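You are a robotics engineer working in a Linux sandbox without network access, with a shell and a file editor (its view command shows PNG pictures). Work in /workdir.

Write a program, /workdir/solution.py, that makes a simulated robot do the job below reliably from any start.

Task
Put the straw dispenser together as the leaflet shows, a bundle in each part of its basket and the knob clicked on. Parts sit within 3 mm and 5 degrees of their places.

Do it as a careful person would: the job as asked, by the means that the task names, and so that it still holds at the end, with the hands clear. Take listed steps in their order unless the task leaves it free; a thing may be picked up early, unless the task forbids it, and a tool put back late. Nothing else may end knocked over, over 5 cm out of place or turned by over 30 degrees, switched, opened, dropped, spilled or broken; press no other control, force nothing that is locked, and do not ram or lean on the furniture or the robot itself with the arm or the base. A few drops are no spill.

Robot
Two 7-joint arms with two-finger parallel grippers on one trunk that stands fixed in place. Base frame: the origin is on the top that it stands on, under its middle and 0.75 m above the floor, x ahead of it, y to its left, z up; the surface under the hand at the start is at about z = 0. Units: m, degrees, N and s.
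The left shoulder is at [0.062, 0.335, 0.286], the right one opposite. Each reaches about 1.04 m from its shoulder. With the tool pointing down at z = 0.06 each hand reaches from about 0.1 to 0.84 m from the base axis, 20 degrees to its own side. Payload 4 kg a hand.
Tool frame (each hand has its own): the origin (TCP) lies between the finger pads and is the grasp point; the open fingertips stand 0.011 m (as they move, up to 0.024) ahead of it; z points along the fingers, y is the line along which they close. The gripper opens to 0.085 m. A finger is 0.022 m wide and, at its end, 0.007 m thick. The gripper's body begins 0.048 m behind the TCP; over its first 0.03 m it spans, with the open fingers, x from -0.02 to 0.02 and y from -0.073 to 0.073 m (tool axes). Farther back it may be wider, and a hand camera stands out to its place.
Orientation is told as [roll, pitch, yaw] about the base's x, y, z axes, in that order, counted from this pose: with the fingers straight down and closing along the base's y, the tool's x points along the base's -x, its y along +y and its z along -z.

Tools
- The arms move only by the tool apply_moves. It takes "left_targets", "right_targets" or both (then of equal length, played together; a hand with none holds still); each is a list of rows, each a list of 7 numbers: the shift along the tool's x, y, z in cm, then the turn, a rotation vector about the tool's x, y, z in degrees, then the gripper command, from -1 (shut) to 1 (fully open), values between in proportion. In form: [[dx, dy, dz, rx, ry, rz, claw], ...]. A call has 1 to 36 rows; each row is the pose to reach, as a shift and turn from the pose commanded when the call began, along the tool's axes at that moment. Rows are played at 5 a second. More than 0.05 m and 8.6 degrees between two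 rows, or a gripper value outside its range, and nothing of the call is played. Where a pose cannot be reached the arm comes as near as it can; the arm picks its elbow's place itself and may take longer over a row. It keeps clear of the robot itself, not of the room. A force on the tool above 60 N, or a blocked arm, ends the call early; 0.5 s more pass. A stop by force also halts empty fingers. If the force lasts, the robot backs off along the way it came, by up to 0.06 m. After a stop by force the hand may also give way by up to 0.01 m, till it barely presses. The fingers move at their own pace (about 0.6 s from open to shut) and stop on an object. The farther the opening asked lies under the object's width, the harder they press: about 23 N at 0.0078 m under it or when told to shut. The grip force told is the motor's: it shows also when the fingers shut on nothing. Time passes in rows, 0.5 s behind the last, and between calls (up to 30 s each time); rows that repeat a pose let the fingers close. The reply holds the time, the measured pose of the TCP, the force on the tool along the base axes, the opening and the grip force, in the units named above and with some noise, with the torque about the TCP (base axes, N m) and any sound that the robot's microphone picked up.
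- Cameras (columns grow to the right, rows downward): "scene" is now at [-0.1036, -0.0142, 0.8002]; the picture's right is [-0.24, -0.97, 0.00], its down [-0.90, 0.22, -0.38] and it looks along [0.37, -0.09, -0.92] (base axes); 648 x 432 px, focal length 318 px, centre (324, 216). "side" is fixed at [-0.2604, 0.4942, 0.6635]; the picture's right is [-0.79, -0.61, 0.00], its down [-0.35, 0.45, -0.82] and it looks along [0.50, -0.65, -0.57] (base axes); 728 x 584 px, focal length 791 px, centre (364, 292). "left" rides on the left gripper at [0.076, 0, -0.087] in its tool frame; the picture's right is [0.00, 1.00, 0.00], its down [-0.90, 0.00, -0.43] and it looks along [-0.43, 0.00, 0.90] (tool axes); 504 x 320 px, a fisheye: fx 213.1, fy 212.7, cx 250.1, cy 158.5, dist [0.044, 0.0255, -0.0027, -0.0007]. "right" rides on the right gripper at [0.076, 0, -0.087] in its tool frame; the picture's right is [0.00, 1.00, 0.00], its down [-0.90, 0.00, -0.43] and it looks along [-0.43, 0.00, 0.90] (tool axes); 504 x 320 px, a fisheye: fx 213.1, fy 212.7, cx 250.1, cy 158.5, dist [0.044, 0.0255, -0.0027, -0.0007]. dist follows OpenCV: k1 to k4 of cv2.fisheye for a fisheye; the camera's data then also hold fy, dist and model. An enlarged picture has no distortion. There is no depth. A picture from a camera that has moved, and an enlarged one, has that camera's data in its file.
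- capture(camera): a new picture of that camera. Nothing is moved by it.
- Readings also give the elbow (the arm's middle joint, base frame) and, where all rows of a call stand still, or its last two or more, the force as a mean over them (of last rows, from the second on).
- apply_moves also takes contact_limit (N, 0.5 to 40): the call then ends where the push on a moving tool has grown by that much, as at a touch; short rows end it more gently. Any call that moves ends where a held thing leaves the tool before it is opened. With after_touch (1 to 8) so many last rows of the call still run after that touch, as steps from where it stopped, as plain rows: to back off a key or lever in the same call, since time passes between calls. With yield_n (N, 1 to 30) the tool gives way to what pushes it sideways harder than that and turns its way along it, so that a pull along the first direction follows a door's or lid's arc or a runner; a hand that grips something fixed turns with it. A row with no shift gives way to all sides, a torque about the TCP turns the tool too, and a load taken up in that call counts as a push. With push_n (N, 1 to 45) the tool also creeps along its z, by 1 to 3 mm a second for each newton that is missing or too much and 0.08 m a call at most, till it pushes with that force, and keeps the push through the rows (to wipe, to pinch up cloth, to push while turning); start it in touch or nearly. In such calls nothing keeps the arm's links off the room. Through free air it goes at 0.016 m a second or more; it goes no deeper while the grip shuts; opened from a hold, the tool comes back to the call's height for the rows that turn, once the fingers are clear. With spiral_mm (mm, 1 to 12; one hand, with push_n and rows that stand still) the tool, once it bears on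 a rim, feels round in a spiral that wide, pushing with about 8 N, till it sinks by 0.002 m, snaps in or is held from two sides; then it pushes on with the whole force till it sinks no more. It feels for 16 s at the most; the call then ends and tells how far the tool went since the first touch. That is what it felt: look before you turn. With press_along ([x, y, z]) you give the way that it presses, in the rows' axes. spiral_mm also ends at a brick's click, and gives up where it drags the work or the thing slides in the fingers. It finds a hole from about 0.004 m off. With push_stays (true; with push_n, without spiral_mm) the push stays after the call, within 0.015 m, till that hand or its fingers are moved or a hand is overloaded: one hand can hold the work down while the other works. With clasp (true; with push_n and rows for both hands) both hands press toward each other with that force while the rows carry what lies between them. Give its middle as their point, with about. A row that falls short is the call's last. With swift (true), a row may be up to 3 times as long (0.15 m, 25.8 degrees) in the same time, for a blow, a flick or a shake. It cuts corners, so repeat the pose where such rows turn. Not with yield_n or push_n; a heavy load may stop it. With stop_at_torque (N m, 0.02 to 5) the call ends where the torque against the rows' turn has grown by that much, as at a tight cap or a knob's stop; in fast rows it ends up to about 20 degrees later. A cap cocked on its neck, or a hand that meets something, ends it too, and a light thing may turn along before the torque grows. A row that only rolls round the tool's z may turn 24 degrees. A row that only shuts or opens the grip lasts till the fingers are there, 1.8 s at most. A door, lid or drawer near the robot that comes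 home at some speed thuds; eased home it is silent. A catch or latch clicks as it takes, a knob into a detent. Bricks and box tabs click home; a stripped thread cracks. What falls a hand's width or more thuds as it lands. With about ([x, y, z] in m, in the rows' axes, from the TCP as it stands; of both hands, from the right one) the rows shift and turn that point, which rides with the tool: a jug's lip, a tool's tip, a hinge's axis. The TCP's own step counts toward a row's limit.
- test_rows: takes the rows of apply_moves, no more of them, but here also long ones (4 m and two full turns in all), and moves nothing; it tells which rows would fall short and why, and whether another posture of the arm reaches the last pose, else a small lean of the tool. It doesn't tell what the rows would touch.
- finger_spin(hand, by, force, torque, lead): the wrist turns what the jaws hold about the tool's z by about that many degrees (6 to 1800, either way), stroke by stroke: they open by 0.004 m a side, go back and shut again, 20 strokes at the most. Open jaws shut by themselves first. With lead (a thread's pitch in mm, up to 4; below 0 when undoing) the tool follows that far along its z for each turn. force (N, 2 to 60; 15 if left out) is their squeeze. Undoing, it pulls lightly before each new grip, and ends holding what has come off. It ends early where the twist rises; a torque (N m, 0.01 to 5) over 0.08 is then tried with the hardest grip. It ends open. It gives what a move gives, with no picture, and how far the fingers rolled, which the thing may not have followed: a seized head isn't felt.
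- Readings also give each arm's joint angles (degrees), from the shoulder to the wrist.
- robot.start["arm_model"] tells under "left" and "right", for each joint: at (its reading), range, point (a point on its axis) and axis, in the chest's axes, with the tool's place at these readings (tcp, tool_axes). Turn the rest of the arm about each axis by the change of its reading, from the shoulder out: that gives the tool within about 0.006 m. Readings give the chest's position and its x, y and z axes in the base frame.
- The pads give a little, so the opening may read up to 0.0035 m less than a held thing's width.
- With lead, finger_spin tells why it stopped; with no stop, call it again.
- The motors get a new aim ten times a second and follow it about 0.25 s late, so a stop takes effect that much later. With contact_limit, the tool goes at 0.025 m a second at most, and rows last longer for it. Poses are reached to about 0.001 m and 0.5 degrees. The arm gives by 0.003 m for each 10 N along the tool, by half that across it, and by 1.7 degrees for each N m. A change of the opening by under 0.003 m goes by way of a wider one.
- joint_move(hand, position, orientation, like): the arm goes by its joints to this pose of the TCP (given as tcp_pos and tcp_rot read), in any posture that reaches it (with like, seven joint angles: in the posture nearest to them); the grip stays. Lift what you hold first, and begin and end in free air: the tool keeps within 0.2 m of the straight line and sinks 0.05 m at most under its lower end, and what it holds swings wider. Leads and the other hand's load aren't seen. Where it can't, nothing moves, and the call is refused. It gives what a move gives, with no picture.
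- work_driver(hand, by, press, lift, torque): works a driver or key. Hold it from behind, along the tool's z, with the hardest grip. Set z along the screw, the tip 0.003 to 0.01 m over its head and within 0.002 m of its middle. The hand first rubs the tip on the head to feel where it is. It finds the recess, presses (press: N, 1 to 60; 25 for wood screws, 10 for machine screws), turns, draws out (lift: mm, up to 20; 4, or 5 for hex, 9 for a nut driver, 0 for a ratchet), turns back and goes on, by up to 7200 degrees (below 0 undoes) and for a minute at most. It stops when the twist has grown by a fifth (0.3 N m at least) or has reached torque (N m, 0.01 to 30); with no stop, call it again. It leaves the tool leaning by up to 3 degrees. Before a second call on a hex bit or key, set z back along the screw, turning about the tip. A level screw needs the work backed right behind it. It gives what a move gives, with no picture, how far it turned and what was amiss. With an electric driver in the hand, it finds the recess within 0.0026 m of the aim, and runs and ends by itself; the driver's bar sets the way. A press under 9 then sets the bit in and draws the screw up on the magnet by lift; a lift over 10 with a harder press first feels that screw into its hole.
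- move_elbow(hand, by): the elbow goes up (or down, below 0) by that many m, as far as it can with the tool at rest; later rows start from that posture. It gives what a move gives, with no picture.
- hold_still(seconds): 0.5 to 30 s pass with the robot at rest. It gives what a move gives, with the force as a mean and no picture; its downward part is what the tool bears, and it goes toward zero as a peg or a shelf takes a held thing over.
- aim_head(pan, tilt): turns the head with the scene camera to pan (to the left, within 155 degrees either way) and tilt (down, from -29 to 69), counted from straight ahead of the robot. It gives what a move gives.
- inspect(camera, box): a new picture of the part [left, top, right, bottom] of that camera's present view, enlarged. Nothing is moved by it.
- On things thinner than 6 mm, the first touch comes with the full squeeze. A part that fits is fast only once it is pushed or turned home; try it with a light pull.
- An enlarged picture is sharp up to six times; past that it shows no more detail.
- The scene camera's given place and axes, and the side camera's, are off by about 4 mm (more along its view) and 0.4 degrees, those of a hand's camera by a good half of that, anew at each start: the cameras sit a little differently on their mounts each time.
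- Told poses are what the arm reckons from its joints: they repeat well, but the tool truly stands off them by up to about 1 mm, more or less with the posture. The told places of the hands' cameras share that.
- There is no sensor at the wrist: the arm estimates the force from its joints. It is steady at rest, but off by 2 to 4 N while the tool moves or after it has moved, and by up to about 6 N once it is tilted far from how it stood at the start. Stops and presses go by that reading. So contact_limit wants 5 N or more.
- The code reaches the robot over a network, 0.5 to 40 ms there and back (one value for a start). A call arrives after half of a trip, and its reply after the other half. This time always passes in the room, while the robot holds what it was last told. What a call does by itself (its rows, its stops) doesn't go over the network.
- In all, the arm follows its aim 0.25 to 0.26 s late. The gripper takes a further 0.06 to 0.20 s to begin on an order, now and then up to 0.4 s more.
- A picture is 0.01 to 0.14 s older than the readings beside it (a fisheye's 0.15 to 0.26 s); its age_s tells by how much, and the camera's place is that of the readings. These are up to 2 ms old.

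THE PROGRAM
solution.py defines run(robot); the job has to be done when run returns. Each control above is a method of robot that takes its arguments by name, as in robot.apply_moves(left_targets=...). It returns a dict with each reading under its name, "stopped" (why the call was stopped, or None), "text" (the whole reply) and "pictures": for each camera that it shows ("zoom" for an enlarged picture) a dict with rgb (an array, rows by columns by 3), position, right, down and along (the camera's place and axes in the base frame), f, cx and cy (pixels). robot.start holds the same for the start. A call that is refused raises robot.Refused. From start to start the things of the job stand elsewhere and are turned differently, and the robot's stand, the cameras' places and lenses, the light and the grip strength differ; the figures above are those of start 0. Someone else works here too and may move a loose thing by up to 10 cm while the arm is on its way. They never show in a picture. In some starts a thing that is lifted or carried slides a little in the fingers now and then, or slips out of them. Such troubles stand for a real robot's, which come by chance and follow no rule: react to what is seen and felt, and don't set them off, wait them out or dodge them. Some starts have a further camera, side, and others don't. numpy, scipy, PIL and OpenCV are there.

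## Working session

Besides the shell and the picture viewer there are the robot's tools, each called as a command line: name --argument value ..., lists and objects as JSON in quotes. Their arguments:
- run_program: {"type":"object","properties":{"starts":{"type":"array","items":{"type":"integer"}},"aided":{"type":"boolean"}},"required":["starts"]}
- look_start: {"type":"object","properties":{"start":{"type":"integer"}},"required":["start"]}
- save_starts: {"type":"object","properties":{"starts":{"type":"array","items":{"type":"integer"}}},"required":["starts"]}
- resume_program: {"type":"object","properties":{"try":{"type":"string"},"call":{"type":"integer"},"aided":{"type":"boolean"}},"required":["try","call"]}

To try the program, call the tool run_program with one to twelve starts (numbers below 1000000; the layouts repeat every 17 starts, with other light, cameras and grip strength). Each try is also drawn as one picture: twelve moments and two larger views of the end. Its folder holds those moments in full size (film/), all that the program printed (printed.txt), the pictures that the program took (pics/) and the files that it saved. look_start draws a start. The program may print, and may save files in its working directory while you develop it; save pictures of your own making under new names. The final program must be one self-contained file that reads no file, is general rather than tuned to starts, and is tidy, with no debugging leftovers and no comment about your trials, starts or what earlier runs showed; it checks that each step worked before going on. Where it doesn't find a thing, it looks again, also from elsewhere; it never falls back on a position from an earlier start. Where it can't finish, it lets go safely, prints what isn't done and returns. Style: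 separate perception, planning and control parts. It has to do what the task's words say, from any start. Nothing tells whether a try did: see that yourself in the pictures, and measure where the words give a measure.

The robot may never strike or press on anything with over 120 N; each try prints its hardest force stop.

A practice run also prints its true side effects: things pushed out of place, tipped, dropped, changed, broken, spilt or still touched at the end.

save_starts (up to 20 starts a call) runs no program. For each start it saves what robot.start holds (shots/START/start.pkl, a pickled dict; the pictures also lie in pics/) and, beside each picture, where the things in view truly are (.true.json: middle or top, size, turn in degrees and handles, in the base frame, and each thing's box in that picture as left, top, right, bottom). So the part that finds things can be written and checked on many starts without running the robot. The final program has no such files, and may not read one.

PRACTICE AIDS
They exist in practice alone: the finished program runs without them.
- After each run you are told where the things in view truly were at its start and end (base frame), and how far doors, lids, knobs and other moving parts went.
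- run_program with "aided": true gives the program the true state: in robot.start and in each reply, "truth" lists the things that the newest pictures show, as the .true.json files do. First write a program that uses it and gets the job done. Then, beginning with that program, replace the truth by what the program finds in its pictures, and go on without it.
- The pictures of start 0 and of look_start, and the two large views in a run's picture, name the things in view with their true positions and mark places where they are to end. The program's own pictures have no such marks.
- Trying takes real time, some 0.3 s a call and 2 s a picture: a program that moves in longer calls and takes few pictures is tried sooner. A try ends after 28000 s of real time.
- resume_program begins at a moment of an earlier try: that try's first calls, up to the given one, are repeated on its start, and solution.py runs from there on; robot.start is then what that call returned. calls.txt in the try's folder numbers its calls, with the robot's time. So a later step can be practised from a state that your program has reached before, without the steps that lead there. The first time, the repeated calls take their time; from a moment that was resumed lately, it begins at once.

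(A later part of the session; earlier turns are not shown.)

```bash
cd /workdir; cat runs/012_start8/log.txt | head -60; cat runs/012_start8/calls.txt | head -60; wc -l src/*.py dev/*.py
```

```text
   1.6    1     0     apply l [497.1 363.2 335.6] F [0.2, -0.2, -0.3] w 85.1 q37 [73.9, -148.0] left joints allow a turn about the tool's z of: [350.0, -50.0]
   5.7    2     0     joint l [270.1 499.9 399.9] F [-0.1, -0.8, -0.9] w 85.1 q37 [1.1, -89.5] 
   7.0    3     0     apply r [535.7 -90.5 334.9] F [-0.1, 0.5, -1.6] w 85.1 q37 [-29.8, 142.7] right joints allow a turn about the tool's z of: [350.0, -40.0]
  19.3    4     0     joint r [250.1 -580.5 400.3] F [0.4, 1.9, -1.0] w 85.1 q37 [12.7, -89.3] 
  25.2   12     0     apply l [267.7 170.3 329.7] F [0.6, 0.4, 0.1] w 85.1 q37 [-39.2, -91.0] left joints allow a turn about the tool's z of: [270.0, -160.0]
  29.3   14     0     apply l [270.1 169.6 329.8] F [-0.2, -0.3, -0.1] w 85.1 q37 [-29.5, 6.3] left joints allow a turn about the tool's z of: [170.0, -260.0]
  33.4   16     0     apply l [270.0 169.8 330.4] F [1.4, -0.2, -0.5] w 85.1 q37 [-21.0, 104.8] left joints allow a turn about the tool's z of: [70.0, -360.0]
  35.5   18     0     apply l [270.3 170.3 210.4] F [-1.6, 0.8, 1.2] w 85.1 q37 [-22.8, 100.3] left joints allow a turn about the tool's z of: [70.0, -270.0]
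  40.1   20     0     apply l [270.3 170.0 209.9] F [0.1, 0.2, 1.0] w 85.1 q37 [-17.8, -36.6] left joints allow a turn about the tool's z of: [210.0, -140.0]
  42.4   21     0     apply l [270.4 170.0 209.8] F [-0.7, 0.5, 0.1] w 85.1 q37 [-16.3, -79.4] left joints allow a turn about the tool's z of: [250.0, -90.0]
  44.5   23     0     apply l [269.9 169.9 335.5] F [-0.6, 0.4, -1.0] w 85.1 q37 [-15.0, -76.1] left joints allow a turn about the tool's z of: [250.0, -100.0]
  47.7   24     0     joint l [269.5 499.9 399.9] F [0.8, -1.2, 0.1] w 85.1 q37 [4.3, -75.8] 
  52.2   25     0     apply r [259.6 -359.0 368.2] F [0.7, -0.4, -0.4] w 85.1 q37 [-0.8, -4.0] right joints allow a turn about the tool's z of: [250.0, -260.0]
  56.7   26     1     apply r [268.7 -126.2 336.7] F [-0.3, -0.8, -0.9] w 85.1 q37 [-16.5, 83.8] right joints allow a turn about the tool's z of: [260.0, -90.0]
  58.6   27     1     apply r [269.5 -80.5 330.1] F [-1.7, -2.0, -0.1] w 85.1 q37 [-19.8, 100.1] right joints allow a turn about the tool's z of: [270.0, -70.0]
  63.7   29     1     apply r [270.2 -80.0 330.3] F [-0.8, 0.2, -0.1] w 85.1 q37 [-121.7, 175.2] right joints allow a turn about the tool's z of: [360.0, 0.0]
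  64.6   30     1     apply r [268.5 -79.7 329.4] F [-0.3, 0.0, 0.2] w 85.1 q37 [-127.8, 175.2] right hand out of reach, approached as far as the arm can: row 2 (row 2: joint 6, 7 at its end (1 is at the shoulder); short by 0.001 m and 7.0 degrees) right joints allow a turn about the tool's z of
  64.6   30     1 PRINT jar: the right arm did not get where it should (out of reach).
  65.7   31     1     apply r [266.8 -80.4 334.7] F [-0.6, -0.5, -0.9] w 85.1 q37 [-128.0, 175.1] right joints allow a turn about the tool's z of: [360.0, 0.0]
  79.6   32     1     joint r [249.8 -580.2 399.7] F [0.2, 2.2, 0.2] w 85.1 q37 [0.6, -89.4] 
  85.1   40     1     apply l [269.8 169.7 330.4] F [1.0, -1.4, 0.1] w 85.1 q37 [-41.0, -90.7] left joints allow a turn about the tool's z of: [270.0, -160.0]
  89.2   42     1     apply l [270.1 170.2 330.3] F [1.2, -0.6, -0.9] w 85.1 q37 [-31.1, 6.5] left joints allow a turn about the tool's z of: [170.0, -260.0]
  93.4   44     1     apply l [270.0 170.1 330.2] F [1.3, -1.5, -0.9] w 85.1 q37 [-22.2, 105.0] left joints allow a turn about the tool's z of: [70.0, -360.0]
  95.5   46     1     apply l [269.8 170.0 209.7] F [0.3, -2.1, -1.4] w 85.1 q37 [-24.3, 99.8] left joints allow a turn about the tool's z of: [70.0, -270.0]
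 100.1   48     1     apply l [270.1 169.8 210.0] F [1.0, 0.1, 0.7] w 85.1 q37 [-18.5, -41.5] left joints allow a turn about the tool's z of: [220.0, -130.0]
 102.2   49     1     apply l [270.1 170.5 210.0] F [0.6, -1.1, -1.2] w 85.1 q37 [-17.3, -79.4] left joints allow a turn about the tool's z of: [250.0, -90.0]
 104.3   51     1     apply l [270.0 169.7 334.8] F [0.5, -1.0, -0.8] w 85.1 q37 [-16.0, -76.0] left joints allow a turn about the tool's z of: [250.0, -100.0]
 107.4   52     1     joint l [269.8 499.9 400.4] F [0.6, -0.6, -0.7] w 85.1 q37 [2.6, -75.5] 
 111.9   53     1     apply r [258.7 -358.7 368.4] F [-0.1, 0.2, -1.4] w 85.1 q37 [-9.2, 0.1] right joints allow a turn about the tool's z of: [260.0, -260.0]
 116.4   54     1     apply r [268.7 -126.6 337.7] F [-0.3, -0.6, 0.5] w 85.1 q37 [-25.3, 85.1] right joints allow a turn about the tool's z of: [260.0, -90.0]
 118.3   55     1     apply r [270.0 -80.3 330.2] F [-1.0, -0.4, -0.3] w 85.1 q37 [-29.5, 98.7] right joints allow a turn about the tool's z of: [270.0, -80.0]
 123.4   57     1     apply r [270.1 -80.0 330.0] F [-1.2, -0.3, -0.7] w 85.1 q37 [-121.6, 175.5] right joints allow a turn about the tool's z of: [360.0, 0.0]
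 124.3   58     1     apply r [269.1 -80.1 329.0] F [-0.4, 1.2, 1.4] w 85.1 q37 [-127.8, 175.1] right hand out of reach, approached as far as the arm can: row 2 (row 2: joint 6, 7 at its end (1 is at the shoulder); short by 0.001 m and 7.0 degrees) right joints allow a turn about the tool's z of
 124.3   58     1 PRINT jar: the right arm did not get where it should (out of reach).
 125.4   59     1     apply r [267.3 -80.3 334.5] F [0.9, 0.6, -2.3] w 85.1 q37 [-128.0, 175.2] right joints allow a turn about the tool's z of: [360.0, 0.0]
 139.3   60     1     joint r [250.0 -580.4 400.2] F [1.1, 1.2, -0.2] w 85.1 q37 [0.0, -89.3] 
 144.8   68     1     apply l [270.6 169.6 329.5] F [-0.7, -0.5, 1.0] w 85.1 q37 [-41.7, -90.9] left joints allow a turn about the tool's z of: [270.0, -160.0]
 149.0   70     1     apply l [270.2 170.2 330.6] F [0.5, 0.8, 1.4] w 85.1 q37 [-31.5, 6.7] left joints allow a turn about the tool's z of: [170.0, -260.0]
 153.1   72     1     apply l [269.7 170.5 330.1] F [0.8, 0.5, -0.3] w 85.1 q37 [-22.4, 105.5] left joints allow a turn about the tool's z of: [70.0, -360.0]
 155.2   74     1     apply l [270.5 169.5 209.6] F [-0.1, 0.3, -0.4] w 85.1 q37 [-24.6, 99.8] left joints allow a turn about the tool's z of: [70.0, -270.0]
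 159.8   76     1     apply l [270.4 170.1 210.1] F [-1.4, -0.6, -0.6] w 85.1 q37 [-19.1, -42.7] left joints allow a turn about the tool's z of: [220.0, -130.0]
 161.9   77     1     apply l [270.1 170.3 209.8] F [0.8, -0.4, -0.2] w 85.1 q37 [-17.5, -78.6] left joints allow a turn about the tool's z of: [250.0, -90.0]
 164.0   79     1     apply l [269.9 170.2 335.2] F [1.1, 0.4, 0.9] w 85.1 q37 [-16.1, -75.3] left joints allow a turn about the tool's z of: [250.0, -100.0]
 167.3   80     1     joint l [269.8 499.4 400.0] F [-0.2, -0.7, 0.1] w 85.1 q37 [3.2, -75.0] 
 171.8   81     1     apply r [259.8 -358.8 367.8] F [-1.4, -0.6, -0.9] w 85.1 q37 [-9.5, -0.1] right joints allow a turn about the tool's z of: [250.0, -260.0]
 176.3   82     1     apply r [269.2 -126.3 337.8] F [-0.5, -0.3, -0.4] w 85.1 q37 [-25.7, 84.7] right joints allow a turn about the tool's z of: [260.0, -90.0]
 178.2   83     1     apply r [269.9 -80.5 330.3] F [0.7, 1.0, -0.7] w 85.1 q37 [-29.7, 99.2] right joints allow a turn about the tool's z of: [270.0, -80.0]
 183.3   85     2     apply r [270.5 -80.2 329.5] F [0.6, 0.7, 0.0] w 85.1 q37 [-121.5, 175.6] right joints allow a turn about the tool's z of: [360.0, 0.0]
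 184.2   86     2     apply r [268.2 -79.8 330.2] F [0.3, 1.1, 0.1] w 85.1 q37 [-127.9, 175.2] right hand out of reach, approached as far as the arm can: row 2 (row 2: joint 6, 7 at its end (1 is at the shoulder); short by 0.001 m and 7.0 degrees) right joints allow a turn about the tool's z of
 184.2   86     2 PRINT jar: the right arm did not get where it should (out of reach).
 198.1   87     2     joint r [249.7 -580.3 400.2] F [0.3, 0.9, -1.4] w 85.1 q37 [0.6, -89.0] 
 203.6   95     2     apply l [270.3 169.8 330.8] F [-0.3, -0.9, -0.7] w 85.1 q37 [-43.0, -90.1] left joints allow a turn about the tool's z of: [270.0, -160.0]
 207.8   97     2     apply l [271.0 170.2 329.4] F [-0.1, -0.5, 0.1] w 85.1 q37 [-32.7, 6.6] left joints allow a turn about the tool's z of: [170.0, -260.0]
 211.9   99     2     apply l [270.0 170.6 330.4] F [-1.5, -0.3, 0.2] w 85.1 q37 [-23.2, 105.7] left joints allow a turn about the tool's z of: [70.0, -360.0]
 214.0  101     2     apply l [268.6 170.2 209.8] F [0.9, -0.1, -0.1] w 85.1 q37 [-25.4, 100.0] left joints allow a turn about the tool's z of: [70.0, -270.0]
 218.6  103     2     apply l [270.0 170.6 209.4] F [-0.4, 0.2, 0.8] w 85.1 q37 [-19.8, -36.3] left joints allow a turn about the tool's z of: [210.0, -140.0]
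 220.8  104     2     apply l [270.0 169.5 210.3] F [-0.3, -0.5, -1.4] w 85.1 q37 [-18.2, -79.4] left joints allow a turn about the tool's z of: [250.0, -90.0]
 223.0  106     2     apply l [270.3 169.4 335.2] F [0.2, -1.5, -0.5] w 85.1 q37 [-16.7, -75.8] left joints allow a turn about the tool's z of: [250.0, -100.0]
 226.0  107     2     joint l [269.3 500.4 399.9] F [0.0, 0.3, 0.9] w 85.1 q37 [2.6, -74.8] 
 230.6  108     2     apply r [259.7 -358.9 368.5] F [-0.5, -1.9, 0.0] w 85.1 q37 [-9.3, 0.1] right joints allow a turn about the tool's z of: [260.0, -260.0]
1 1.6 s apply_moves
2 5.7 s joint_move
3 7.0 s apply_moves
4 19.3 s joint_move
5 20.4 s aim_head
6 21.4 s hold_still
7 21.4 s capture
8 21.4 s inspect
9 21.4 s inspect
10 21.5 s inspect
11 21.5 s inspect
12 25.2 s apply_moves
13 25.2 s inspect
14 29.3 s apply_moves
15 29.3 s inspect
16 33.4 s apply_moves
17 33.4 s inspect
18 35.5 s apply_moves
19 35.5 s inspect
20 40.1 s apply_moves
21 42.4 s apply_moves
22 42.4 s inspect
23 44.5 s apply_moves
24 47.7 s joint_move
25 52.2 s apply_moves
26 56.7 s apply_moves
27 58.6 s apply_moves
28 58.6 s inspect
29 63.7 s apply_moves
30 64.6 s apply_moves
31 65.7 s apply_moves
32 79.6 s joint_move
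33 80.6 s aim_head
34 81.6 s hold_still
35 81.6 s capture
36 81.7 s inspect
37 81.7 s inspect
38 81.7 s inspect
39 81.7 s inspect
40 85.1 s apply_moves
41 85.1 s inspect
42 89.2 s apply_moves
43 89.2 s inspect
44 93.4 s apply_moves
45 93.4 s inspect
46 95.5 s apply_moves
47 95.5 s inspect
48 100.1 s apply_moves
49 102.2 s apply_moves
50 102.2 s inspect
51 104.3 s apply_moves
52 107.4 s joint_move
53 111.9 s apply_moves
54 116.4 s apply_moves
55 118.3 s apply_moves
56 118.3 s inspect
57 123.4 s apply_moves
58 124.3 s apply_moves
59 125.4 s apply_moves
60 139.3 s joint_move
    59 src/00_head.py
   199 src/10_view.py
   151 src/20_shape.py
   234 src/30_find.py
   406 src/40_plan.py
   145 src/50_control.py
   345 src/60_job.py
    40 dev/base.py
   187 dev/collect.py
    69 dev/debug.py
    52 dev/e0.py
    31 dev/k0.py
    17 dev/kin.py
    32 dev/load.py
  1967 total
```

```bash
cd /workdir; cat src/00_head.py src/10_view.py src/20_shape.py
```

```text
"""Puts the straw dispenser together: jar into foot, basket into jar, three bundles, lid, knob.

The file has four parts. PERCEPTION fits models of the parts to the edges in pictures and maps what
else stands about. PLANNING picks hands, grasps and free paths. CONTROL drives the arms and cameras.
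THE JOB strings these together, checks each step and repeats it where it did not work.
Lengths are in metres and angles in degrees, unless a name says otherwise.
"""
import heapq
from collections import namedtuple
from dataclasses import dataclass
from functools import cached_property, lru_cache, partial
from itertools import islice, product

import cv2
import numpy as np
from scipy import ndimage
from scipy.optimize import least_squares
from scipy.spatial.transform import Rotation

MM = 0.001
UP = np.array([0.0, 0.0, 1.0])
HANDS = ('left', 'right')

Place = namedtuple('Place', 'base axis')    # of a part: the middle of its underside, and its own "up"
Pose = namedtuple('Pose', 'point axes')     # of a tool: the TCP, and its x, y and z as columns


def unit(v):
    return v / np.maximum(np.linalg.norm(v, axis=-1, keepdims=True), 1e-12)


def turn(rotation_vector):
    return Rotation.from_rotvec(rotation_vector, degrees=True).as_matrix()


def angle_between(a, b):
    return np.degrees(np.arccos(np.clip(np.dot(a, b), -1.0, 1.0)))


def heading(azimuth, tilt=90.0):
    """The unit vector that leans by tilt from the vertical toward the azimuth."""
    a, t = np.radians([azimuth, tilt])
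    return np.array([np.sin(t) * np.cos(a), np.sin(t) * np.sin(a), np.cos(t)])


def axes_around(axis):
    """Right-handed axes, as columns, of which the last is the given one."""
    x = unit(np.cross([0.0, 1.0, 0.0] if abs(axis[1]) < 0.9 else [1.0, 0.0, 0.0], axis))
    return np.column_stack([x, np.cross(axis, x), axis])


def grid(*ranges):
    return np.stack(np.meshgrid(*ranges, indexing='ij'), axis=-1).reshape(-1, len(ranges))


def apart(a, b):
    """The distance between two points as seen from above."""
    return float(np.hypot(a[0] - b[0], a[1] - b[1]))


# =====================================================================================================
# PERCEPTION
# =====================================================================================================

WORK_AREA = ((-0.08, 0.54), (-0.42, 0.48))      # where the parts are looked for: x and y
CAMERA_ON_TOOL = np.array([0.076, 0.0, -0.087])
CAMERA_AXES_ON_TOOL = np.array([[0.0, 1.0, 0.0], [-0.9036, 0.0, -0.4285], [-0.4285, 0.0, 0.9036]])

ABOVE_FINGERS = 0.11        # a hand camera's picture shows no finger above this slope below its axis


class View:
    """An undistorted picture with its camera. The mount error is a shift and a turn in camera axes."""

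    def __init__(self, camera, picture, mount_error=np.zeros(6)):
        self.camera = camera
        self.rgb = np.asarray(picture['rgb'])
        self.focal = float(picture['f'])
        self.centre = np.array([picture['cx'], picture['cy']], float) - 0.5
        self.told_origin = np.asarray(picture['position'], float)
        self.told_axes = Rotation.from_matrix([picture[k] for k in ('right', 'down', 'along')]).as_matrix()
        self.correct(mount_error)
        self.edge_fields = {}

    def correct(self, mount_error):
        self.origin = self.told_origin + mount_error[:3] @ self.told_axes
        self.axes = turn(mount_error[3:]) @ self.told_axes

    def pixels(self, points):
        local = (points - self.origin) @ self.axes.T
        return self.centre + self.focal * local[..., :2] / np.maximum(local[..., 2:], 1e-3)

    def on_level(self, pixels, height=0.0):
        """Where the rays through these pixels meet a level plane."""
        slopes = (pixels - self.centre) / self.focal
        rays = np.concatenate([slopes, np.ones_like(slopes[..., :1])], axis=-1) @ self.axes
        return self.origin + rays * (height - self.origin[2]) / np.minimum(rays[..., 2:], -1e-3)

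    def shows(self, points, above_fingers=False, margin=0.005):
        pixels = self.pixels(points)
        rows, columns = self.rgb.shape[:2]
        if above_fingers and self.camera in HANDS:
            rows = min(rows, self.centre[1] + ABOVE_FINGERS * self.focal)
        return np.all(np.abs(pixels / [columns, rows] - 0.5) < 0.5 - margin, axis=-1)

    def support(self, points, tangents, channel, blur):
        """For rows of points, how well the picture has an edge along each tangent, and which are in view."""
        local, along = (points - np.float32(self.origin)) @ np.float32(self.axes.T), tangents @ np.float32(self.axes.T)
        depth = np.maximum(local[..., 2], 1e-3)
        x, y = local[..., 0] / depth, local[..., 1] / depth
        dx, dy = along[..., 0] - x * along[..., 2], along[..., 1] - y * along[..., 2]
        columns, rows = x * self.focal + float(self.centre[0]), y * self.focal + float(self.centre[1])
        field = self.edge_field(channel, blur * self.focal / float(depth[:, 0].mean()))
        edge = cv2.remap(field, columns, rows, cv2.INTER_LINEAR)
        seen = (columns > 0) & (rows > 0) & (columns < field.shape[1] - 1) & (rows < field.shape[0] - 1)
        return (edge[..., 0] * (dy * dy - dx * dx) - edge[..., 1] * 2 * dx * dy) / (dx * dx + dy * dy + 1e-9), seen

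    def sample(self, image, points):
        """The values of an image of this view's size at a two-dimensional array of points."""
        return cv2.remap(image, self.pixels(points).astype(np.float32), None, cv2.INTER_LINEAR)

    def red(self):
        red, green, blue = cv2.split(cv2.GaussianBlur(self.rgb.astype(np.float32), (0, 0), 0.8))
        return red - 2 * green + blue > 0.1 * (red + green + blue + 30)

    def edge_field(self, channel, blur):
        """Edges, blurred by so many pixels, as (cos, sin) of twice their normal's angle: 1 on a clear edge."""
        level = int(round(2 * np.log2(max(blur, 1.0))))
        if (channel, level) not in self.edge_fields:
            sigma = 2 ** (level / 2)
            if channel == 'red':
                field = doubled_gradient(np.float32(self.red())[..., None], sigma)
                field /= np.sqrt(np.linalg.norm(field, axis=2, keepdims=True)) + 1e-9
            else:
                field = cv2.GaussianBlur(self.thin_edges, (0, 0), sigma)
            field *= np.float32(2.5 * sigma)
            self.edge_fields[channel, level] = field / np.maximum(1, np.linalg.norm(field, axis=2, keepdims=True))
        return self.edge_fields[channel, level]

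    @cached_property
    def thin_edges(self):
        """Edges one pixel wide. All that stand out from the picture's grain count alike."""
        field = doubled_gradient(self.rgb.astype(np.float32), 1.2)
        energy = np.linalg.norm(field, axis=2) + 1e-9
        normal = 0.5 * np.arctan2(field[..., 1], field[..., 0])
        rows, columns = np.indices(energy.shape, dtype=np.float32)
        ahead, behind = (cv2.remap(energy, columns + s * np.cos(normal), rows + s * np.sin(normal), cv2.INTER_LINEAR)
                         for s in (1, -1))
        grain = max(5 * np.percentile(energy[self.rgb.any(axis=2)], 40), 0.2)
        weight = ((energy >= ahead) & (energy > behind)) * energy / (energy ** 2 + grain ** 2)
        return np.float32(field * (weight * np.maximum(np.abs(np.cos(normal)), np.abs(np.sin(normal))))[..., None])


def doubled_gradient(image, sigma):
    """The squared gradient as a vector of twice its angle, so that both senses of an edge are alike."""
    dx, dy = (ndimage.gaussian_filter(image, (sigma, sigma, 0), order=order) for order in ((0, 1, 0), (1, 0, 0)))
    return np.stack([(dx * dx - dy * dy).mean(axis=2), (2 * dx * dy).mean(axis=2)], axis=2)


def stitch(pictures):
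    """Joins enlargements that were taken from one place into one picture."""
    focal = float(np.mean([p['f'] for p in pictures]))
    corners = np.array([(np.array([[0, 0], p['rgb'].shape[1::-1]]) - [p['cx'], p['cy']]) / p['f'] for p in pictures])
    low, high = corners[:, 0].min(axis=0) * focal, corners[:, 1].max(axis=0) * focal
    size = tuple(int(v) for v in high - low)
    total, weights = np.zeros(size[::-1] + (3,), np.float32), np.zeros(size[::-1], np.float32)
    for picture, (corner, _) in zip(pictures, corners):
        scale = focal / picture['f']
        warp = np.column_stack([scale * np.eye(2), corner * focal - low + 0.5 * (scale - 1)])
        inner = np.pad(np.ones(np.subtract(picture['rgb'].shape[:2], 4), np.uint8), 2)
        weight = cv2.warpAffine(cv2.distanceTransform(inner, cv2.DIST_L1, 3) ** 2, warp, size)
        total += cv2.warpAffine(picture['rgb'].astype(np.float32), warp, size, flags=cv2.INTER_CUBIC) * weight[..., None]
        weights += weight
    rgb = np.clip(total / np.maximum(weights, 1e-6)[..., None], 0, 255).astype(np.uint8)
    return dict(pictures[0], rgb=rgb, f=focal, cx=-low[0], cy=-low[1])


# ---- The counter top: it calibrates the cameras, and shows where there is room ------------------------

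def level_grid(step, height=0.0, margin=0.0):
    xs, ys = (np.arange(low - margin, high + margin, step) for low, high in WORK_AREA)
    return grid(xs, ys, [height]).reshape(len(xs), len(ys), 3)


def ground_masks(view):
    """The pixels that look like the counter top, and those that look like the wooden board."""
    smooth = cv2.medianBlur(view.rgb, 5).astype(np.float32) + 4
    points = level_grid(0.01)
    colours = view.sample(smooth, points)[view.shows(points, above_fingers=True)]
    plain = colours[np.ptp(colours, axis=1) < 0.3 * colours.max(axis=1)]
    if len(plain) < 20:
        return np.zeros(smooth.shape[:2], bool), np.zeros(smooth.shape[:2], bool)
    dark = plain[plain.sum(axis=1) < 1.45 * np.percentile(plain.sum(axis=1), 25)]
    red, green, blue = cv2.split(np.log(smooth / np.median(dark, axis=0)))
    counter = (green < 0.52) & (green > -1.0) & (np.abs(red - green) < 0.14) & (np.abs(blue - green) < 0.17)
    wood = (red - green > 0.14) & (red - green < 0.6) & (green - blue > 0.18) & (green > -0.4)
    return counter, wood


def counter_texture(view, step):
    """The grain of the counter as seen from straight above, and where this view shows it."""
    points = level_grid(step)
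    grey = cv2.GaussianBlur(np.log(view.rgb.astype(np.float32).mean(axis=2) + 10), (0, 0), 0.8)
    flat = view.sample(grey, points)
    valid = view.shows(points, above_fingers=True) & (view.sample(np.float32(ground_masks(view)[0]), points) > 0.5)
    valid = ndimage.binary_erosion(ndimage.binary_closing(valid, iterations=3), iterations=6)
    return (cv2.GaussianBlur(flat, (0, 0), 1.0) - cv2.GaussianBlur(flat, (0, 0), 5.0)) * valid, valid


def match_texture(first, second, reach, half=20):
    """Cells of the first texture with the places, in cells, where the second has the same grain."""
    both = ndimage.uniform_filter(np.float32(first[1] & second[1]), 2 * half) > 0.9
    edge = half + reach + 1
    for i, j in grid(*(np.arange(edge, n - edge, 30) for n in both.shape)):
        if not both[i, j]:
            continue
        patch = first[0][i - half:i + half + 1, j - half:j + half + 1]
        around = second[0][i - half - reach:i + half + reach + 1, j - half - reach:j + half + reach + 1]
        likeness = cv2.matchTemplate(around, patch, cv2.TM_CCOEFF_NORMED)
        a, b = np.unravel_index(likeness.argmax(), likeness.shape)
        if likeness[a, b] > 0.6 and 0 < min(a, b) and max(a, b) < 2 * reach:
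            lines = np.array([likeness[a - 1:a + 2, b], likeness[a, b - 1:b + 2]])
            fine = 0.5 * (lines[:, 0] - lines[:, 2]) / np.minimum(lines @ [1, -2, 1], -1e-6)
            yield (i, j), np.array([i + a, j + b]) - reach + fine


def calibrate(views):
    """Finds how each camera sits on its mount, such that all views agree on the counter's grain."""
    cameras = sorted({view.camera for view in views})
    spread = np.array([[2.5 * MM] * 3 + [0.25] * 3 if c in HANDS else [5 * MM] * 3 + [0.4] * 3 for c in cameras])
    posture = np.array([0.3 * MM] * 3 + [0.04] * 3)
    corner = np.array([WORK_AREA[0][0], WORK_AREA[1][0]])

    def apply(x):
        mounts = dict(zip(cameras, x[:spread.size].reshape(-1, 6) * spread))
        for view, own in zip(views, x[spread.size:].reshape(-1, 6)):
            view.correct(mounts[view.camera] + own * posture)
        return mounts

    def misfit(x):
        apply(x)
        gaps = np.concatenate([(a.on_level(at_a) - b.on_level(at_b))[:, :2] for a, b, at_a, at_b in pairs]) / MM
        squares = np.sum(gaps ** 2, axis=1, keepdims=True) + 1e-9
        return np.concatenate([(gaps * np.sqrt(np.log1p(squares / 0.3) / squares)).ravel(), x])

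    x = np.zeros(spread.size + 6 * len(views))
    for reach in (20, 4):
        textures = [counter_texture(view, MM) for view in views]
        pairs = []
        for i, j in zip(*np.triu_indices(len(views), 1)):
            cells = np.array(list(match_texture(textures[i], textures[j], reach)))
            if len(cells):
                points = np.pad(corner + cells * MM, [(0, 0), (0, 0), (0, 1)])
                pairs.append((views[i], views[j], views[i].pixels(points[:, 0]), views[j].pixels(points[:, 1])))
        if pairs:
            x = least_squares(misfit, x, max_nfev=25, ftol=1e-4).x
    return apply(x)


# ---- The parts: solids of revolution, fitted to the edges in pictures ---------------------------------

class Shape:
    """The profile goes round the section as (radius, height, crease), in mm. The crease tells how well
    that circle shows where it is not on the outline."""
    CELL, RIM, POINTS = 0.25 * MM, 0.03, 160

    def __init__(self, profile, outline=1.0, clear=False, channel='colour', blank=(0, 0)):
        self.corners = np.array(profile, float)[:, :2] * MM
        self.creases = np.array(profile, float)[:, 2]
        self.radius, self.height = self.corners.max(axis=0)
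        self.outline, self.clear, self.channel, self.blank = outline, clear, channel, np.array(blank) * MM
        self.detail = (0.7 if channel == 'red' else 0.25) * MM      # how closely the profile suits the real edges
        self.contours = {}
        section = np.zeros(np.int32([self.height + 2 * self.RIM, self.radius + self.RIM] / np.float64(self.CELL)), np.uint8)
        cv2.fillPoly(section, [np.int32(np.round((self.corners + [0, self.RIM]) / self.CELL))], 1)
        self.distances = self.CELL * (ndimage.distance_transform_edt(1 - section) - ndimage.distance_transform_edt(section))

    def middle(self, place):
        return place.base + 0.5 * self.height * place.axis

    def top(self, place):
        return place.base + self.height * place.axis

    def distance(self, place, points):
        """How far the points lie outside the part, up to about RIM."""
        height = (points - place.base) @ place.axis
        radius = np.sqrt(np.maximum(np.sum((points - place.base) ** 2, axis=-1) - height ** 2, 0))
        cells = [np.clip(v / self.CELL + 0.5, 0, n - 1).astype(int)
                 for v, n in zip((height + self.RIM, radius), self.distances.shape)]
        return self.distances[tuple(cells)]

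    def resting(self, axis, ground):
        """The height of the part's middle when it rests on level ground with this axis."""
        across = np.sqrt(max(1 - axis[2] ** 2, 0))
        return ground + np.max(self.corners[:, 0] * across - (self.corners[:, 1] - self.height / 2) * axis[2])

    def skin(self, place, step=6 * MM):
        """Points all over the part's surface."""
        rings = [a + (b - a) * s for a, b in zip(self.corners, np.roll(self.corners, -1, axis=0))
                 for s in np.arange(0, 1, step / max(np.linalg.norm(b - a), step))]
        local = [[r * np.cos(a), r * np.sin(a), z] for r, z in rings
                 for a in np.linspace(0, 2 * np.pi, 1 + int(2 * np.pi * r / step), endpoint=False)]
        return place.base + np.array(local) @ axes_around(place.axis).T

    def contour(self, slant, octave):
        """Points and tangents of the edges seen by a camera in the part's own x-z plane."""
        if (slant, octave) not in self.contours:
            eye = 2.0 ** (octave / 4) * heading(0, slant) + [0, 0, self.height / 2]
            points, tangents, weights = map(np.concatenate, zip(*self.circles(eye), *self.flanks(eye)))
            rays = unit(eye - points)
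            weights = weights * np.linalg.norm(np.cross(rays, tangents), axis=1)
            weights[(points[:, 2] > self.blank[0]) & (points[:, 2] < self.blank[1])] = 0
            if not self.clear:
                steps = np.geomspace(0.5 * MM, np.hypot(self.height, 2 * self.radius), 50)[:, None, None]
                hidden = self.distance(Place(np.zeros(3), UP), points + steps * rays).min(axis=0) < -2.5 * self.CELL
                weights[hidden] = 0
            chosen = np.searchsorted(np.cumsum(weights), (np.arange(self.POINTS) + 0.5) / self.POINTS * weights.sum())
            self.contours[slant, octave] = np.float32([points[chosen], tangents[chosen]])
        return self.contours[slant, octave]

    def circles(self, eye, count=120):
        angles = (np.arange(count) + 0.5) * 2 * np.pi / count
        outward = np.column_stack([np.cos(angles), np.sin(angles), np.zeros(count)])
        sides = self.corners - np.roll(self.corners, 1, axis=0)
        for (radius, height), crease, before, after in zip(self.corners, self.creases, sides, np.roll(sides, -1, axis=0)):
            points = radius * outward + height * UP
            facing = [np.sum((eye - points) * (rise * outward - run * UP), axis=1) > 0 for run, rise in (before, after)]
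            weights = np.maximum(crease, self.outline * (facing[0] != facing[1]) * (not self.clear))
            yield points, np.cross(UP, outward), weights * 2 * np.pi * radius / count

    def flanks(self, eye, count=30):
        shares = (np.arange(count)[:, None] + 0.5) / count
        for (r0, z0), (r1, z1) in zip(self.corners, np.roll(self.corners, -1, axis=0)):
            if z1 > z0 and max(r0, r1) > 0:
                cosine = (r0 + (eye[2] - z0) * (r1 - r0) / (z1 - z0)) / max(eye[0], 1e-6)
                for sine in np.sqrt(1 - cosine ** 2) * np.array([1, -1]) if abs(cosine) < 1 else ():
                    start, end = np.array([[r0 * cosine, r0 * sine, z0], [r1 * cosine, r1 * sine, z1]])
                    yield (start + shares * (end - start), np.tile(unit(end - start), (count, 1)),
                           np.full(count, self.outline * np.linalg.norm(end - start) / count))

    def edges(self, eye, middles, axes, stride=1):
        """The contours for many places at once, in the base frame."""
        toward = eye - middles
        distance = np.linalg.norm(toward, axis=1)
        slants = np.degrees(np.arccos(np.clip(np.sum(toward * axes, axis=1) / distance, -1, 1)))
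        keys = np.round(slants / 2).astype(int) * 100 + np.round(4 * np.log2(distance)).astype(int) + 50
        kinds, index = np.unique(keys, return_inverse=True)
        local = np.array([self.contour(2 * (k // 100), k % 100 - 50)[:, ::stride] for k in kinds])[index]
        y = unit(np.cross(axes, toward) + 1e-9)
        frames = np.float32(np.stack([np.cross(y, axes), y, axes], axis=1))
        return np.float32(middles - 0.5 * self.height * axes)[:, None] + local[:, 0] @ frames, local[:, 1] @ frames


def likeness(shape, views, middles, axes, blur, stride=1):
    """For each place, the share of the shape's edges that the views show: 1 at best, about 0 by chance."""
    total, count = np.zeros(len(middles)), np.zeros(len(middles))
    for view in views:
        near = np.flatnonzero(view.shows(middles, margin=-0.3))
        for batch in np.array_split(near, 1 + len(near) // 4000) if len(near) else ():
            points, tangents = shape.edges(view.origin, middles[batch], axes[batch], stride)
            support, seen = view.support(points, tangents, shape.channel, blur)
            total[batch] += support.mean(axis=1)
            count[batch] += seen.mean(axis=1)
    return total / np.maximum(count, 0.7)


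def climb(score, spread, blurs, samples=80):
    """Seeks the offsets, of about this spread, with the best score, while the blur is made finer."""
    random = np.random.default_rng(0)
    spread = np.asarray(spread, float)
    mean, cover = np.zeros(len(spread)), np.eye(len(spread))
    ranks = np.log(samples / 5 + 0.5) - np.log(np.arange(1, samples // 5 + 1))
    for blur in blurs:
        steps = random.standard_normal((samples // 2, len(spread))) @ np.linalg.cholesky(cover).T
        steps = np.concatenate([steps, -steps])
        best = steps[np.argsort(-score((mean + steps) * spread, blur))[:len(ranks)]]
        mean = mean + ranks @ best / ranks.sum()
        cover = 0.25 * cover + 0.75 * (best.T * ranks) @ best / ranks.sum() + 1e-9 * np.eye(len(spread))
    return mean * spread, float(score(mean[None] * spread, blurs[-1])[0])


def fit(shape, views, place, shifts, turns=(), blur=2 * MM, finest=0.3 * MM, rounds=14):
    """Shifts and turns a shape about its middle to suit the views. Shifts and turns are vectors that
    give both a freedom and its likely size. Returns the place and its likeness."""
    shifts, turns = np.reshape(shifts, (-1, 3)), np.reshape(turns, (-1, 3))

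    def moved(offsets):
        swing = Rotation.from_rotvec(offsets[:, len(shifts):] @ turns, degrees=True)
        return shape.middle(place) + offsets[:, :len(shifts)] @ shifts, swing.apply(place.axis)

    offsets, score = climb(lambda x, b: likeness(shape, views, *moved(x), b, 2 if b > 1.5 * finest else 1),
                           np.ones(len(shifts) + len(turns)), np.maximum(np.geomspace(blur, finest / 2, rounds), finest))
    (middle,), (axis,) = moved(offsets[None])
    return Place(middle - 0.5 * shape.height * axis, axis), score


FOOT = Shape([(0, 0, 0), (50, 0, 0.2), (50, 8, 1), (30.5, 22, 1), (28.5, 20, 0.3), (28.5, 8, 0.5), (0, 8, 0)],
             outline=0.25)
JAR = Shape([(0, 0, 0), (28, 0, 0.5), (28, 118, 1), (25.8, 118, 1), (25, 116, 0), (25, 4, 1), (0, 4, 0)], clear=True)
BASKET = Shape([(0, 0, 0), (24.5, 0, 0.1), (24.5, 36, 1), (23, 36, 1), (23, 2, 0), (3, 2, 0), (3, 150.5, 0),
                (1.8, 152, 1), (0, 152, 0)], outline=0.6)
BUNDLE = Shape([(0, 0, 0), (7.9, 0, 0), (7.9, 39, 1), (7.9, 63, 1), (7.9, 102, 0), (0, 102, 0)],
               channel='red', blank=(39.1, 62.9))
LID = Shape([(3.6, 0, 1), (24.5, 0, 0.3), (24.5, 6, 0), (28, 6, 0.2), (28, 14, 1), (18, 19.5, 0), (3.6, 21.7, 2)],
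            outline=0.3)
KNOB = Shape([(0, 12, 0), (3, 12, 0), (3, 2, 0), (4.5, 0, 1), (8.8, 0, 1), (12, 4, 0.1), (12, 16.2, 0.1), (9, 22, 1),
              (0, 22.7, 0)])
JAR_RIM = Shape([(28, 0, 0), (28, 2, 1), (25.8, 2, 1), (25, 0, 0)], outline=0, clear=True)
BUNDLE_END = Shape([(0, 0, 0), (7.9, 0, 0), (7.9, 12, 1), (0, 12, 0)], outline=0.3, channel='red')
```

```bash
cd /workdir; cat src/30_find.py
```

```text
# ---- Finding things ------------------------------------------------------------------------------------

SEARCH_STEP = 3 * MM
BOARD_TOP = 0.008


def upright(point):
    return Place(np.asarray(point, float), UP)


def flipped(shape, place):
    return Place(shape.top(place), -place.axis)


def encloses(shape, place, points, margin=2 * MM):
    """Which points lie in the cylinder round a part."""
    height = (points - place.base) @ place.axis
    radius = np.linalg.norm(np.cross(points - place.base, place.axis), axis=-1)
    return (radius < shape.radius + margin) & (height > -margin) & (height < shape.height + margin)


def colour_hint(shape, views):
    """The cells of the counter at which the colours allow this part: red for straws, and for the knob
    a spot that is bluer than the ground round it."""
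    cells = level_grid(SEARCH_STEP)
    if shape is BUNDLE:
        shares = [over_views(views, cells + level * UP, lambda view: view.sample(np.float32(view.red()), cells + level * UP))
                  for level in (0.01, 0.03, 0.05, 0.09)]
        return ndimage.binary_dilation(np.max(shares, axis=0) > 0.45, iterations=8)
    if shape is KNOB:
        def blue_spot(view):
            _, green, blue = cv2.split(view.sample(cv2.GaussianBlur(np.log(view.rgb + np.float32(8)), (0, 0), 1), cells + 0.015 * UP))
            blueness = cv2.GaussianBlur(blue - green, (0, 0), 1.5)
            ring = [ndimage.shift(blueness, 0.021 / SEARCH_STEP * heading(azimuth)[:2], order=0, mode='nearest')
                    for azimuth in range(0, 360, 30)]
            return np.clip(blueness - np.sort(ring, axis=0)[8], -0.02, 0.1)
        return ndimage.binary_dilation(over_views(views, cells, blue_spot) > 0.022)
    return np.ones(cells.shape[:2], bool)


def over_views(views, points, measure):
    """The mean of a measure over those views that show each point."""
    shown = np.array([view.shows(points, above_fingers=True) for view in views])
    return np.sum(shown * [measure(view) for view in views], axis=0) / np.maximum(shown.sum(axis=0), 1)


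def resting_axes(shape, tilts, step):
    """Axes at these tilts, all round, between which the part's ends move by about a step."""
    counts = 1 + np.int32(np.pi * np.hypot(shape.height, 2 * shape.radius) * np.sin(np.radians(tilts)) / step)
    return [heading(360 * k / count, tilt) for tilt, count in zip(tilts, counts) for k in range(count)]


def sweep(shape, view, tilts, allowed, keep=40):
    """Tries a shape at rest on the allowed cells, in one view. Returns the middles and axes of the best peaks."""
    cells = level_grid(SEARCH_STEP)
    tried = allowed & view.shows(cells, margin=-0.1)
    best, middles, axes = np.full(tried.shape, -1.0), cells.copy(), np.zeros(cells.shape)
    for axis in resting_axes(shape, tilts, 9 * MM):
        raised = cells + shape.resting(axis, BOARD_TOP / 2) * UP
        scores = np.full(tried.shape, -1.0)
        scores[tried] = likeness(shape, [view], raised[tried], np.tile(axis, (tried.sum(), 1)), 1.7 * MM, 4)
        better = scores > best
        best[better], middles[better], axes[better] = scores[better], raised[better], axis
    peaks = (best == ndimage.maximum_filter(best, 5)) & (best > 0.1)
    order = np.argsort(-best[peaks])[:keep]
    return middles[peaks][order], axes[peaks][order]


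def search(shape, tilts, views, free, wanted=1):
    """The likeliest places of a part, the best first. The search widens from upright places in the first
    view to any tilt in any view, till it is content."""
    allowed = colour_hint(shape, views) & free(level_grid(SEARCH_STEP, 0.012))
    stages = ((views[:1], [0], 0.45), (views[:1], tilts, 0.34), (views[1:], [0], 0.34), (views[1:], tilts, 1.0))
    found = []
    for leads, tried_tilts, enough in stages:
        for lead in leads:
            middles, axes = sweep(shape, lead, tried_tilts, allowed)
            for i in np.argsort(-likeness(shape, views, middles, axes, 2.5 * MM, 2))[:2 + 2 * wanted]:
                start = Place(middles[i] - 0.5 * shape.height * axes[i], axes[i])
                place, score = fit(shape, views, start, np.diag([2, 2, 4]) * MM, 5 * axes_around(start.axis).T[:2],
                                   blur=2.5 * MM, finest=0.8 * MM, rounds=8)
                if score > 0.2 and free(shape.middle(place)) and shape.middle(place)[2] > shape.resting(place.axis, -5 * MM):
                    found.append((score, place))
        ranked, found = sorted(found, key=lambda entry: -entry[0]), []
        for score, place in ranked:
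            if not any(encloses(shape, other, shape.middle(place), 8 * MM) for _, other in found):
                found.append((score, place))
        if len(found) >= wanted and found[wanted - 1][0] > enough:
            break
    return [place for _, place in found[:wanted]]


def pin_down(shape, tilts, views, place):
    """The exact place of a part from close views and a guess, with its likeness."""
    def loosely(start, reaches=(3, 1)):
        for reach in reaches:
            start, score = fit(shape, views, start, reach * MM * np.eye(3), 1.5 * reach * axes_around(start.axis).T[:2],
                               blur=reach * MM, finest=max(shape.detail, reach * MM / 4), rounds=10)
        return start, score

    starts = [place]
    if shape.height < 3 * shape.radius:
        axes = np.array(resting_axes(shape, [0, *tilts], 4 * MM))
        middles = shape.middle(place) + grid(*[np.array([-2.5, 0, 2.5]) * MM] * 3)
        scores = np.array([likeness(shape, views, middles, np.tile(axis, (len(middles), 1)), 1.2 * MM, 2) for axis in axes])
        starts += [Place(middles[scores[i].argmax()] - 0.5 * shape.height * axes[i], axes[i])
                   for i in np.argsort(-scores.max(axis=1))[:3]]
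    place, score = max(map(loosely, starts), key=lambda entry: entry[1])
    other, other_score = loosely(flipped(shape, place))
    if shape is KNOB:
        reverse = (hole_contrast(views, flipped(shape, place)), other_score) > (hole_contrast(views, place), score)
    elif shape is BUNDLE:
        reverse = place.axis[2] < 0
    else:
        reverse = other_score > score * (1 + 0.15 * place.axis[2])
    place, score = (other, other_score) if reverse else (place, score)
    if angle_between(place.axis, UP) < 8:
        stood = upright(shape.middle(place) - 0.5 * shape.height * UP)
        stood, stood_score = fit(shape, views, stood, 0.7 * MM * np.eye(3), blur=MM, finest=shape.detail, rounds=8)
        if stood_score > 0.9 * score:
            return stood, stood_score
    return place, score


def hole_contrast(views, place):
    """How much sharper the base of a knob so placed is at the hole's rim than on the face round it. A plain
    face gives about 1, and an end that no view shows is taken as halfway to a hole."""
    outward = np.array([heading(azimuth) for azimuth in range(0, 360, 10)]) @ axes_around(place.axis).T
    points = place.base + np.arange(3.2, 8.1, 0.2)[:, None, None] * MM * outward
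    ratios = []
    for view in views:
        if angle_between(unit(view.origin - place.base), -place.axis) < 78 and view.shows(place.base):
            face = view.sample(cv2.GaussianBlur(view.rgb.astype(np.float32), (0, 0), 1.2), points)
            steps = np.linalg.norm(face[3:] - face[:-3], axis=2)
            ratios.append(np.median(steps[:11].max(axis=0)) / np.median(steps[11:].max(axis=0) + 0.3))
    return np.mean(ratios) if ratios else 2.0


def line_support(views, lines, poses, blur):
    """How well the views show these straight lines when they are set down at each (x, y, yaw)."""
    lines = np.asarray(lines, float)
    along = lines[:, 1] - lines[:, 0]
    counts = np.ceil(60 * np.linalg.norm(along, axis=1) / np.linalg.norm(along, axis=1).sum()).astype(int)
    points = np.concatenate([a + (np.arange(n)[:, None] + 0.5) / n * d for (a, _), d, n in zip(lines, along, counts)])
    tangents = np.repeat(unit(along), counts, axis=0)
    total, count = np.zeros(len(poses)), np.zeros(len(poses))
    for batch in np.array_split(np.arange(len(poses)), 1 + len(poses) // 4000):
        spins = turn(poses[batch, 2:] * UP).transpose(0, 2, 1)
        placed = np.float32(points @ spins + (poses[batch] * [1, 1, 0])[:, None])
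        for view in views:
            support, seen = view.support(placed, np.float32(tangents @ spins), 'colour', blur)
            total[batch] += support.mean(axis=1)
            count[batch] += seen.mean(axis=1)
    return total / np.maximum(count, 0.9)


def find_lines(views, lines, poses):
    """The (x, y, yaw) near one of the given ones at which a rigid set of lines suits the views best."""
    leads = poses[np.argsort(-line_support(views[:1], lines, poses, 3 * MM))[:300]]
    start = leads[np.argmax(line_support(views, lines, leads, 3 * MM))]
    offset, score = climb(lambda x, blur: line_support(views, lines, start + x, blur), [3 * MM, 3 * MM, 1.0],
                          np.geomspace(3 * MM, 0.7 * MM, 8))
    return start + offset if score > 0.2 else None


def rectangle(middle, half):
    corners = np.array([[-1, -1, 0], [1, -1, 0], [1, 1, 0], [-1, 1, 0]]) * [*half, 0] + middle
    return list(zip(corners, np.roll(corners, -1, axis=0)))


BOARD_HALF, BLOCK_HALF, BLOCK_TOP = (0.085, 0.135), (0.02, 0.078), (0.048, 0.048, 0.04)
LEAFLET_HALF_WIDTH, LEAFLET_RISE = 0.21, np.array([0.19, 0.0, 0.265])


def find_board(views):
    """The (x, y, yaw) of the board, whose block holds the bundles."""
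    cells = level_grid(5 * MM, BOARD_TOP)
    wood = ndimage.binary_opening(views[0].sample(np.float32(ground_masks(views[0])[1]), cells) > 0.5, iterations=2)
    labels, count = ndimage.label(wood)
    if count == 0:
        return None
    x, y, _ = cells[labels == 1 + np.argmax(np.bincount(labels[wood] - 1))].mean(axis=0)
    near = np.arange(-0.03, 0.031, 0.005)
    lines = rectangle([0, 0, BOARD_TOP], BOARD_HALF) + rectangle(BLOCK_TOP, BLOCK_HALF)
    return find_lines(views, lines, grid(x + near, y + near, np.arange(-180, 180, 2.0)))


def find_leaflet(views):
    """The (x, y, yaw) of the middle of the leaflet's lower edge."""
    left, right = np.array([[0, LEAFLET_HALF_WIDTH, 0], [0, -LEAFLET_HALF_WIDTH, 0]])
    lines = [(left, right), (left, left + 0.6 * LEAFLET_RISE), (right, right + 0.6 * LEAFLET_RISE)]
    return find_lines(views, lines, grid(np.arange(0.22, 0.58, 0.006), np.arange(-0.3, 0.3, 0.006), np.arange(-30, 31, 2.0)))


CLUTTER_STEP = 0.01


def clutter_heights(views, known):
    """For each cell of the counter, how high something stands there that is neither ground nor known."""
    cells = level_grid(CLUTTER_STEP)
    strange = {view: cv2.morphologyEx(np.float32(~np.logical_or(*ground_masks(view))), cv2.MORPH_CLOSE, np.ones((7, 7)))
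               for view in views}
    heights, standing = np.zeros(cells.shape[:2]), ~known(cells)
    for level in np.arange(0, 0.16, 0.02):
        standing &= over_views(views, cells + level * UP, lambda view: view.sample(strange[view], cells + level * UP)) > 0.8
        standing = ndimage.binary_opening(standing)
        heights[standing] = level + 0.02
    return heights


def divider_azimuth(view, rim):
    """The direction of one of the basket's three dividers, given the middle of the basket's rim."""
    walls = [[heading(a) * r + heading(a + 90) * side for r in (5 * MM, 22 * MM)]
             for a in (0, 120, 240) for side in (-0.6 * MM, 0.6 * MM)]
    poses = grid([rim[0]], [rim[1]], np.arange(0, 120, 1.0))
    scores = line_support([view], np.array(walls) + rim * UP, poses, 0.6 * MM)
    return poses[np.argmax(scores), 2], scores.max()


def find_held(shape, view, guess, tool):
    """The place of a part in the fingers. The pads fix it across; along them it may have slid or swung."""
    x, y, z = tool.axes.T
    shifts = np.array([x, 0.4 * y, z]) * MM
    offsets = grid(np.arange(-6, 7, 2.0) * MM, np.arange(-8, 25, 2.0) * MM, np.arange(-30, 31, 2.0))
    swings = Rotation.from_rotvec(offsets[:, 2:] * y, degrees=True)
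    middles = tool.point + swings.apply(shape.middle(guess) - tool.point) + offsets[:, :2] @ [x, z]
    axes = swings.apply(guess.axis)
    best = np.argmax(likeness(shape, [view], middles, axes, 1.2 * MM, 3))
    moved = Place(middles[best] - 0.5 * shape.height * axes[best], axes[best])
    trials = ((guess, (), 1.0), (guess, (y, 0.4 * x), 0.93), (moved, (y, 0.4 * x), 0.85))
    results = [(fit(shape, [view], start, shifts, turns, blur=1.2 * MM, finest=shape.detail), trust) for start, turns, trust in trials]
    return max(results, key=lambda entry: entry[0][1] * entry[1])[0]
```

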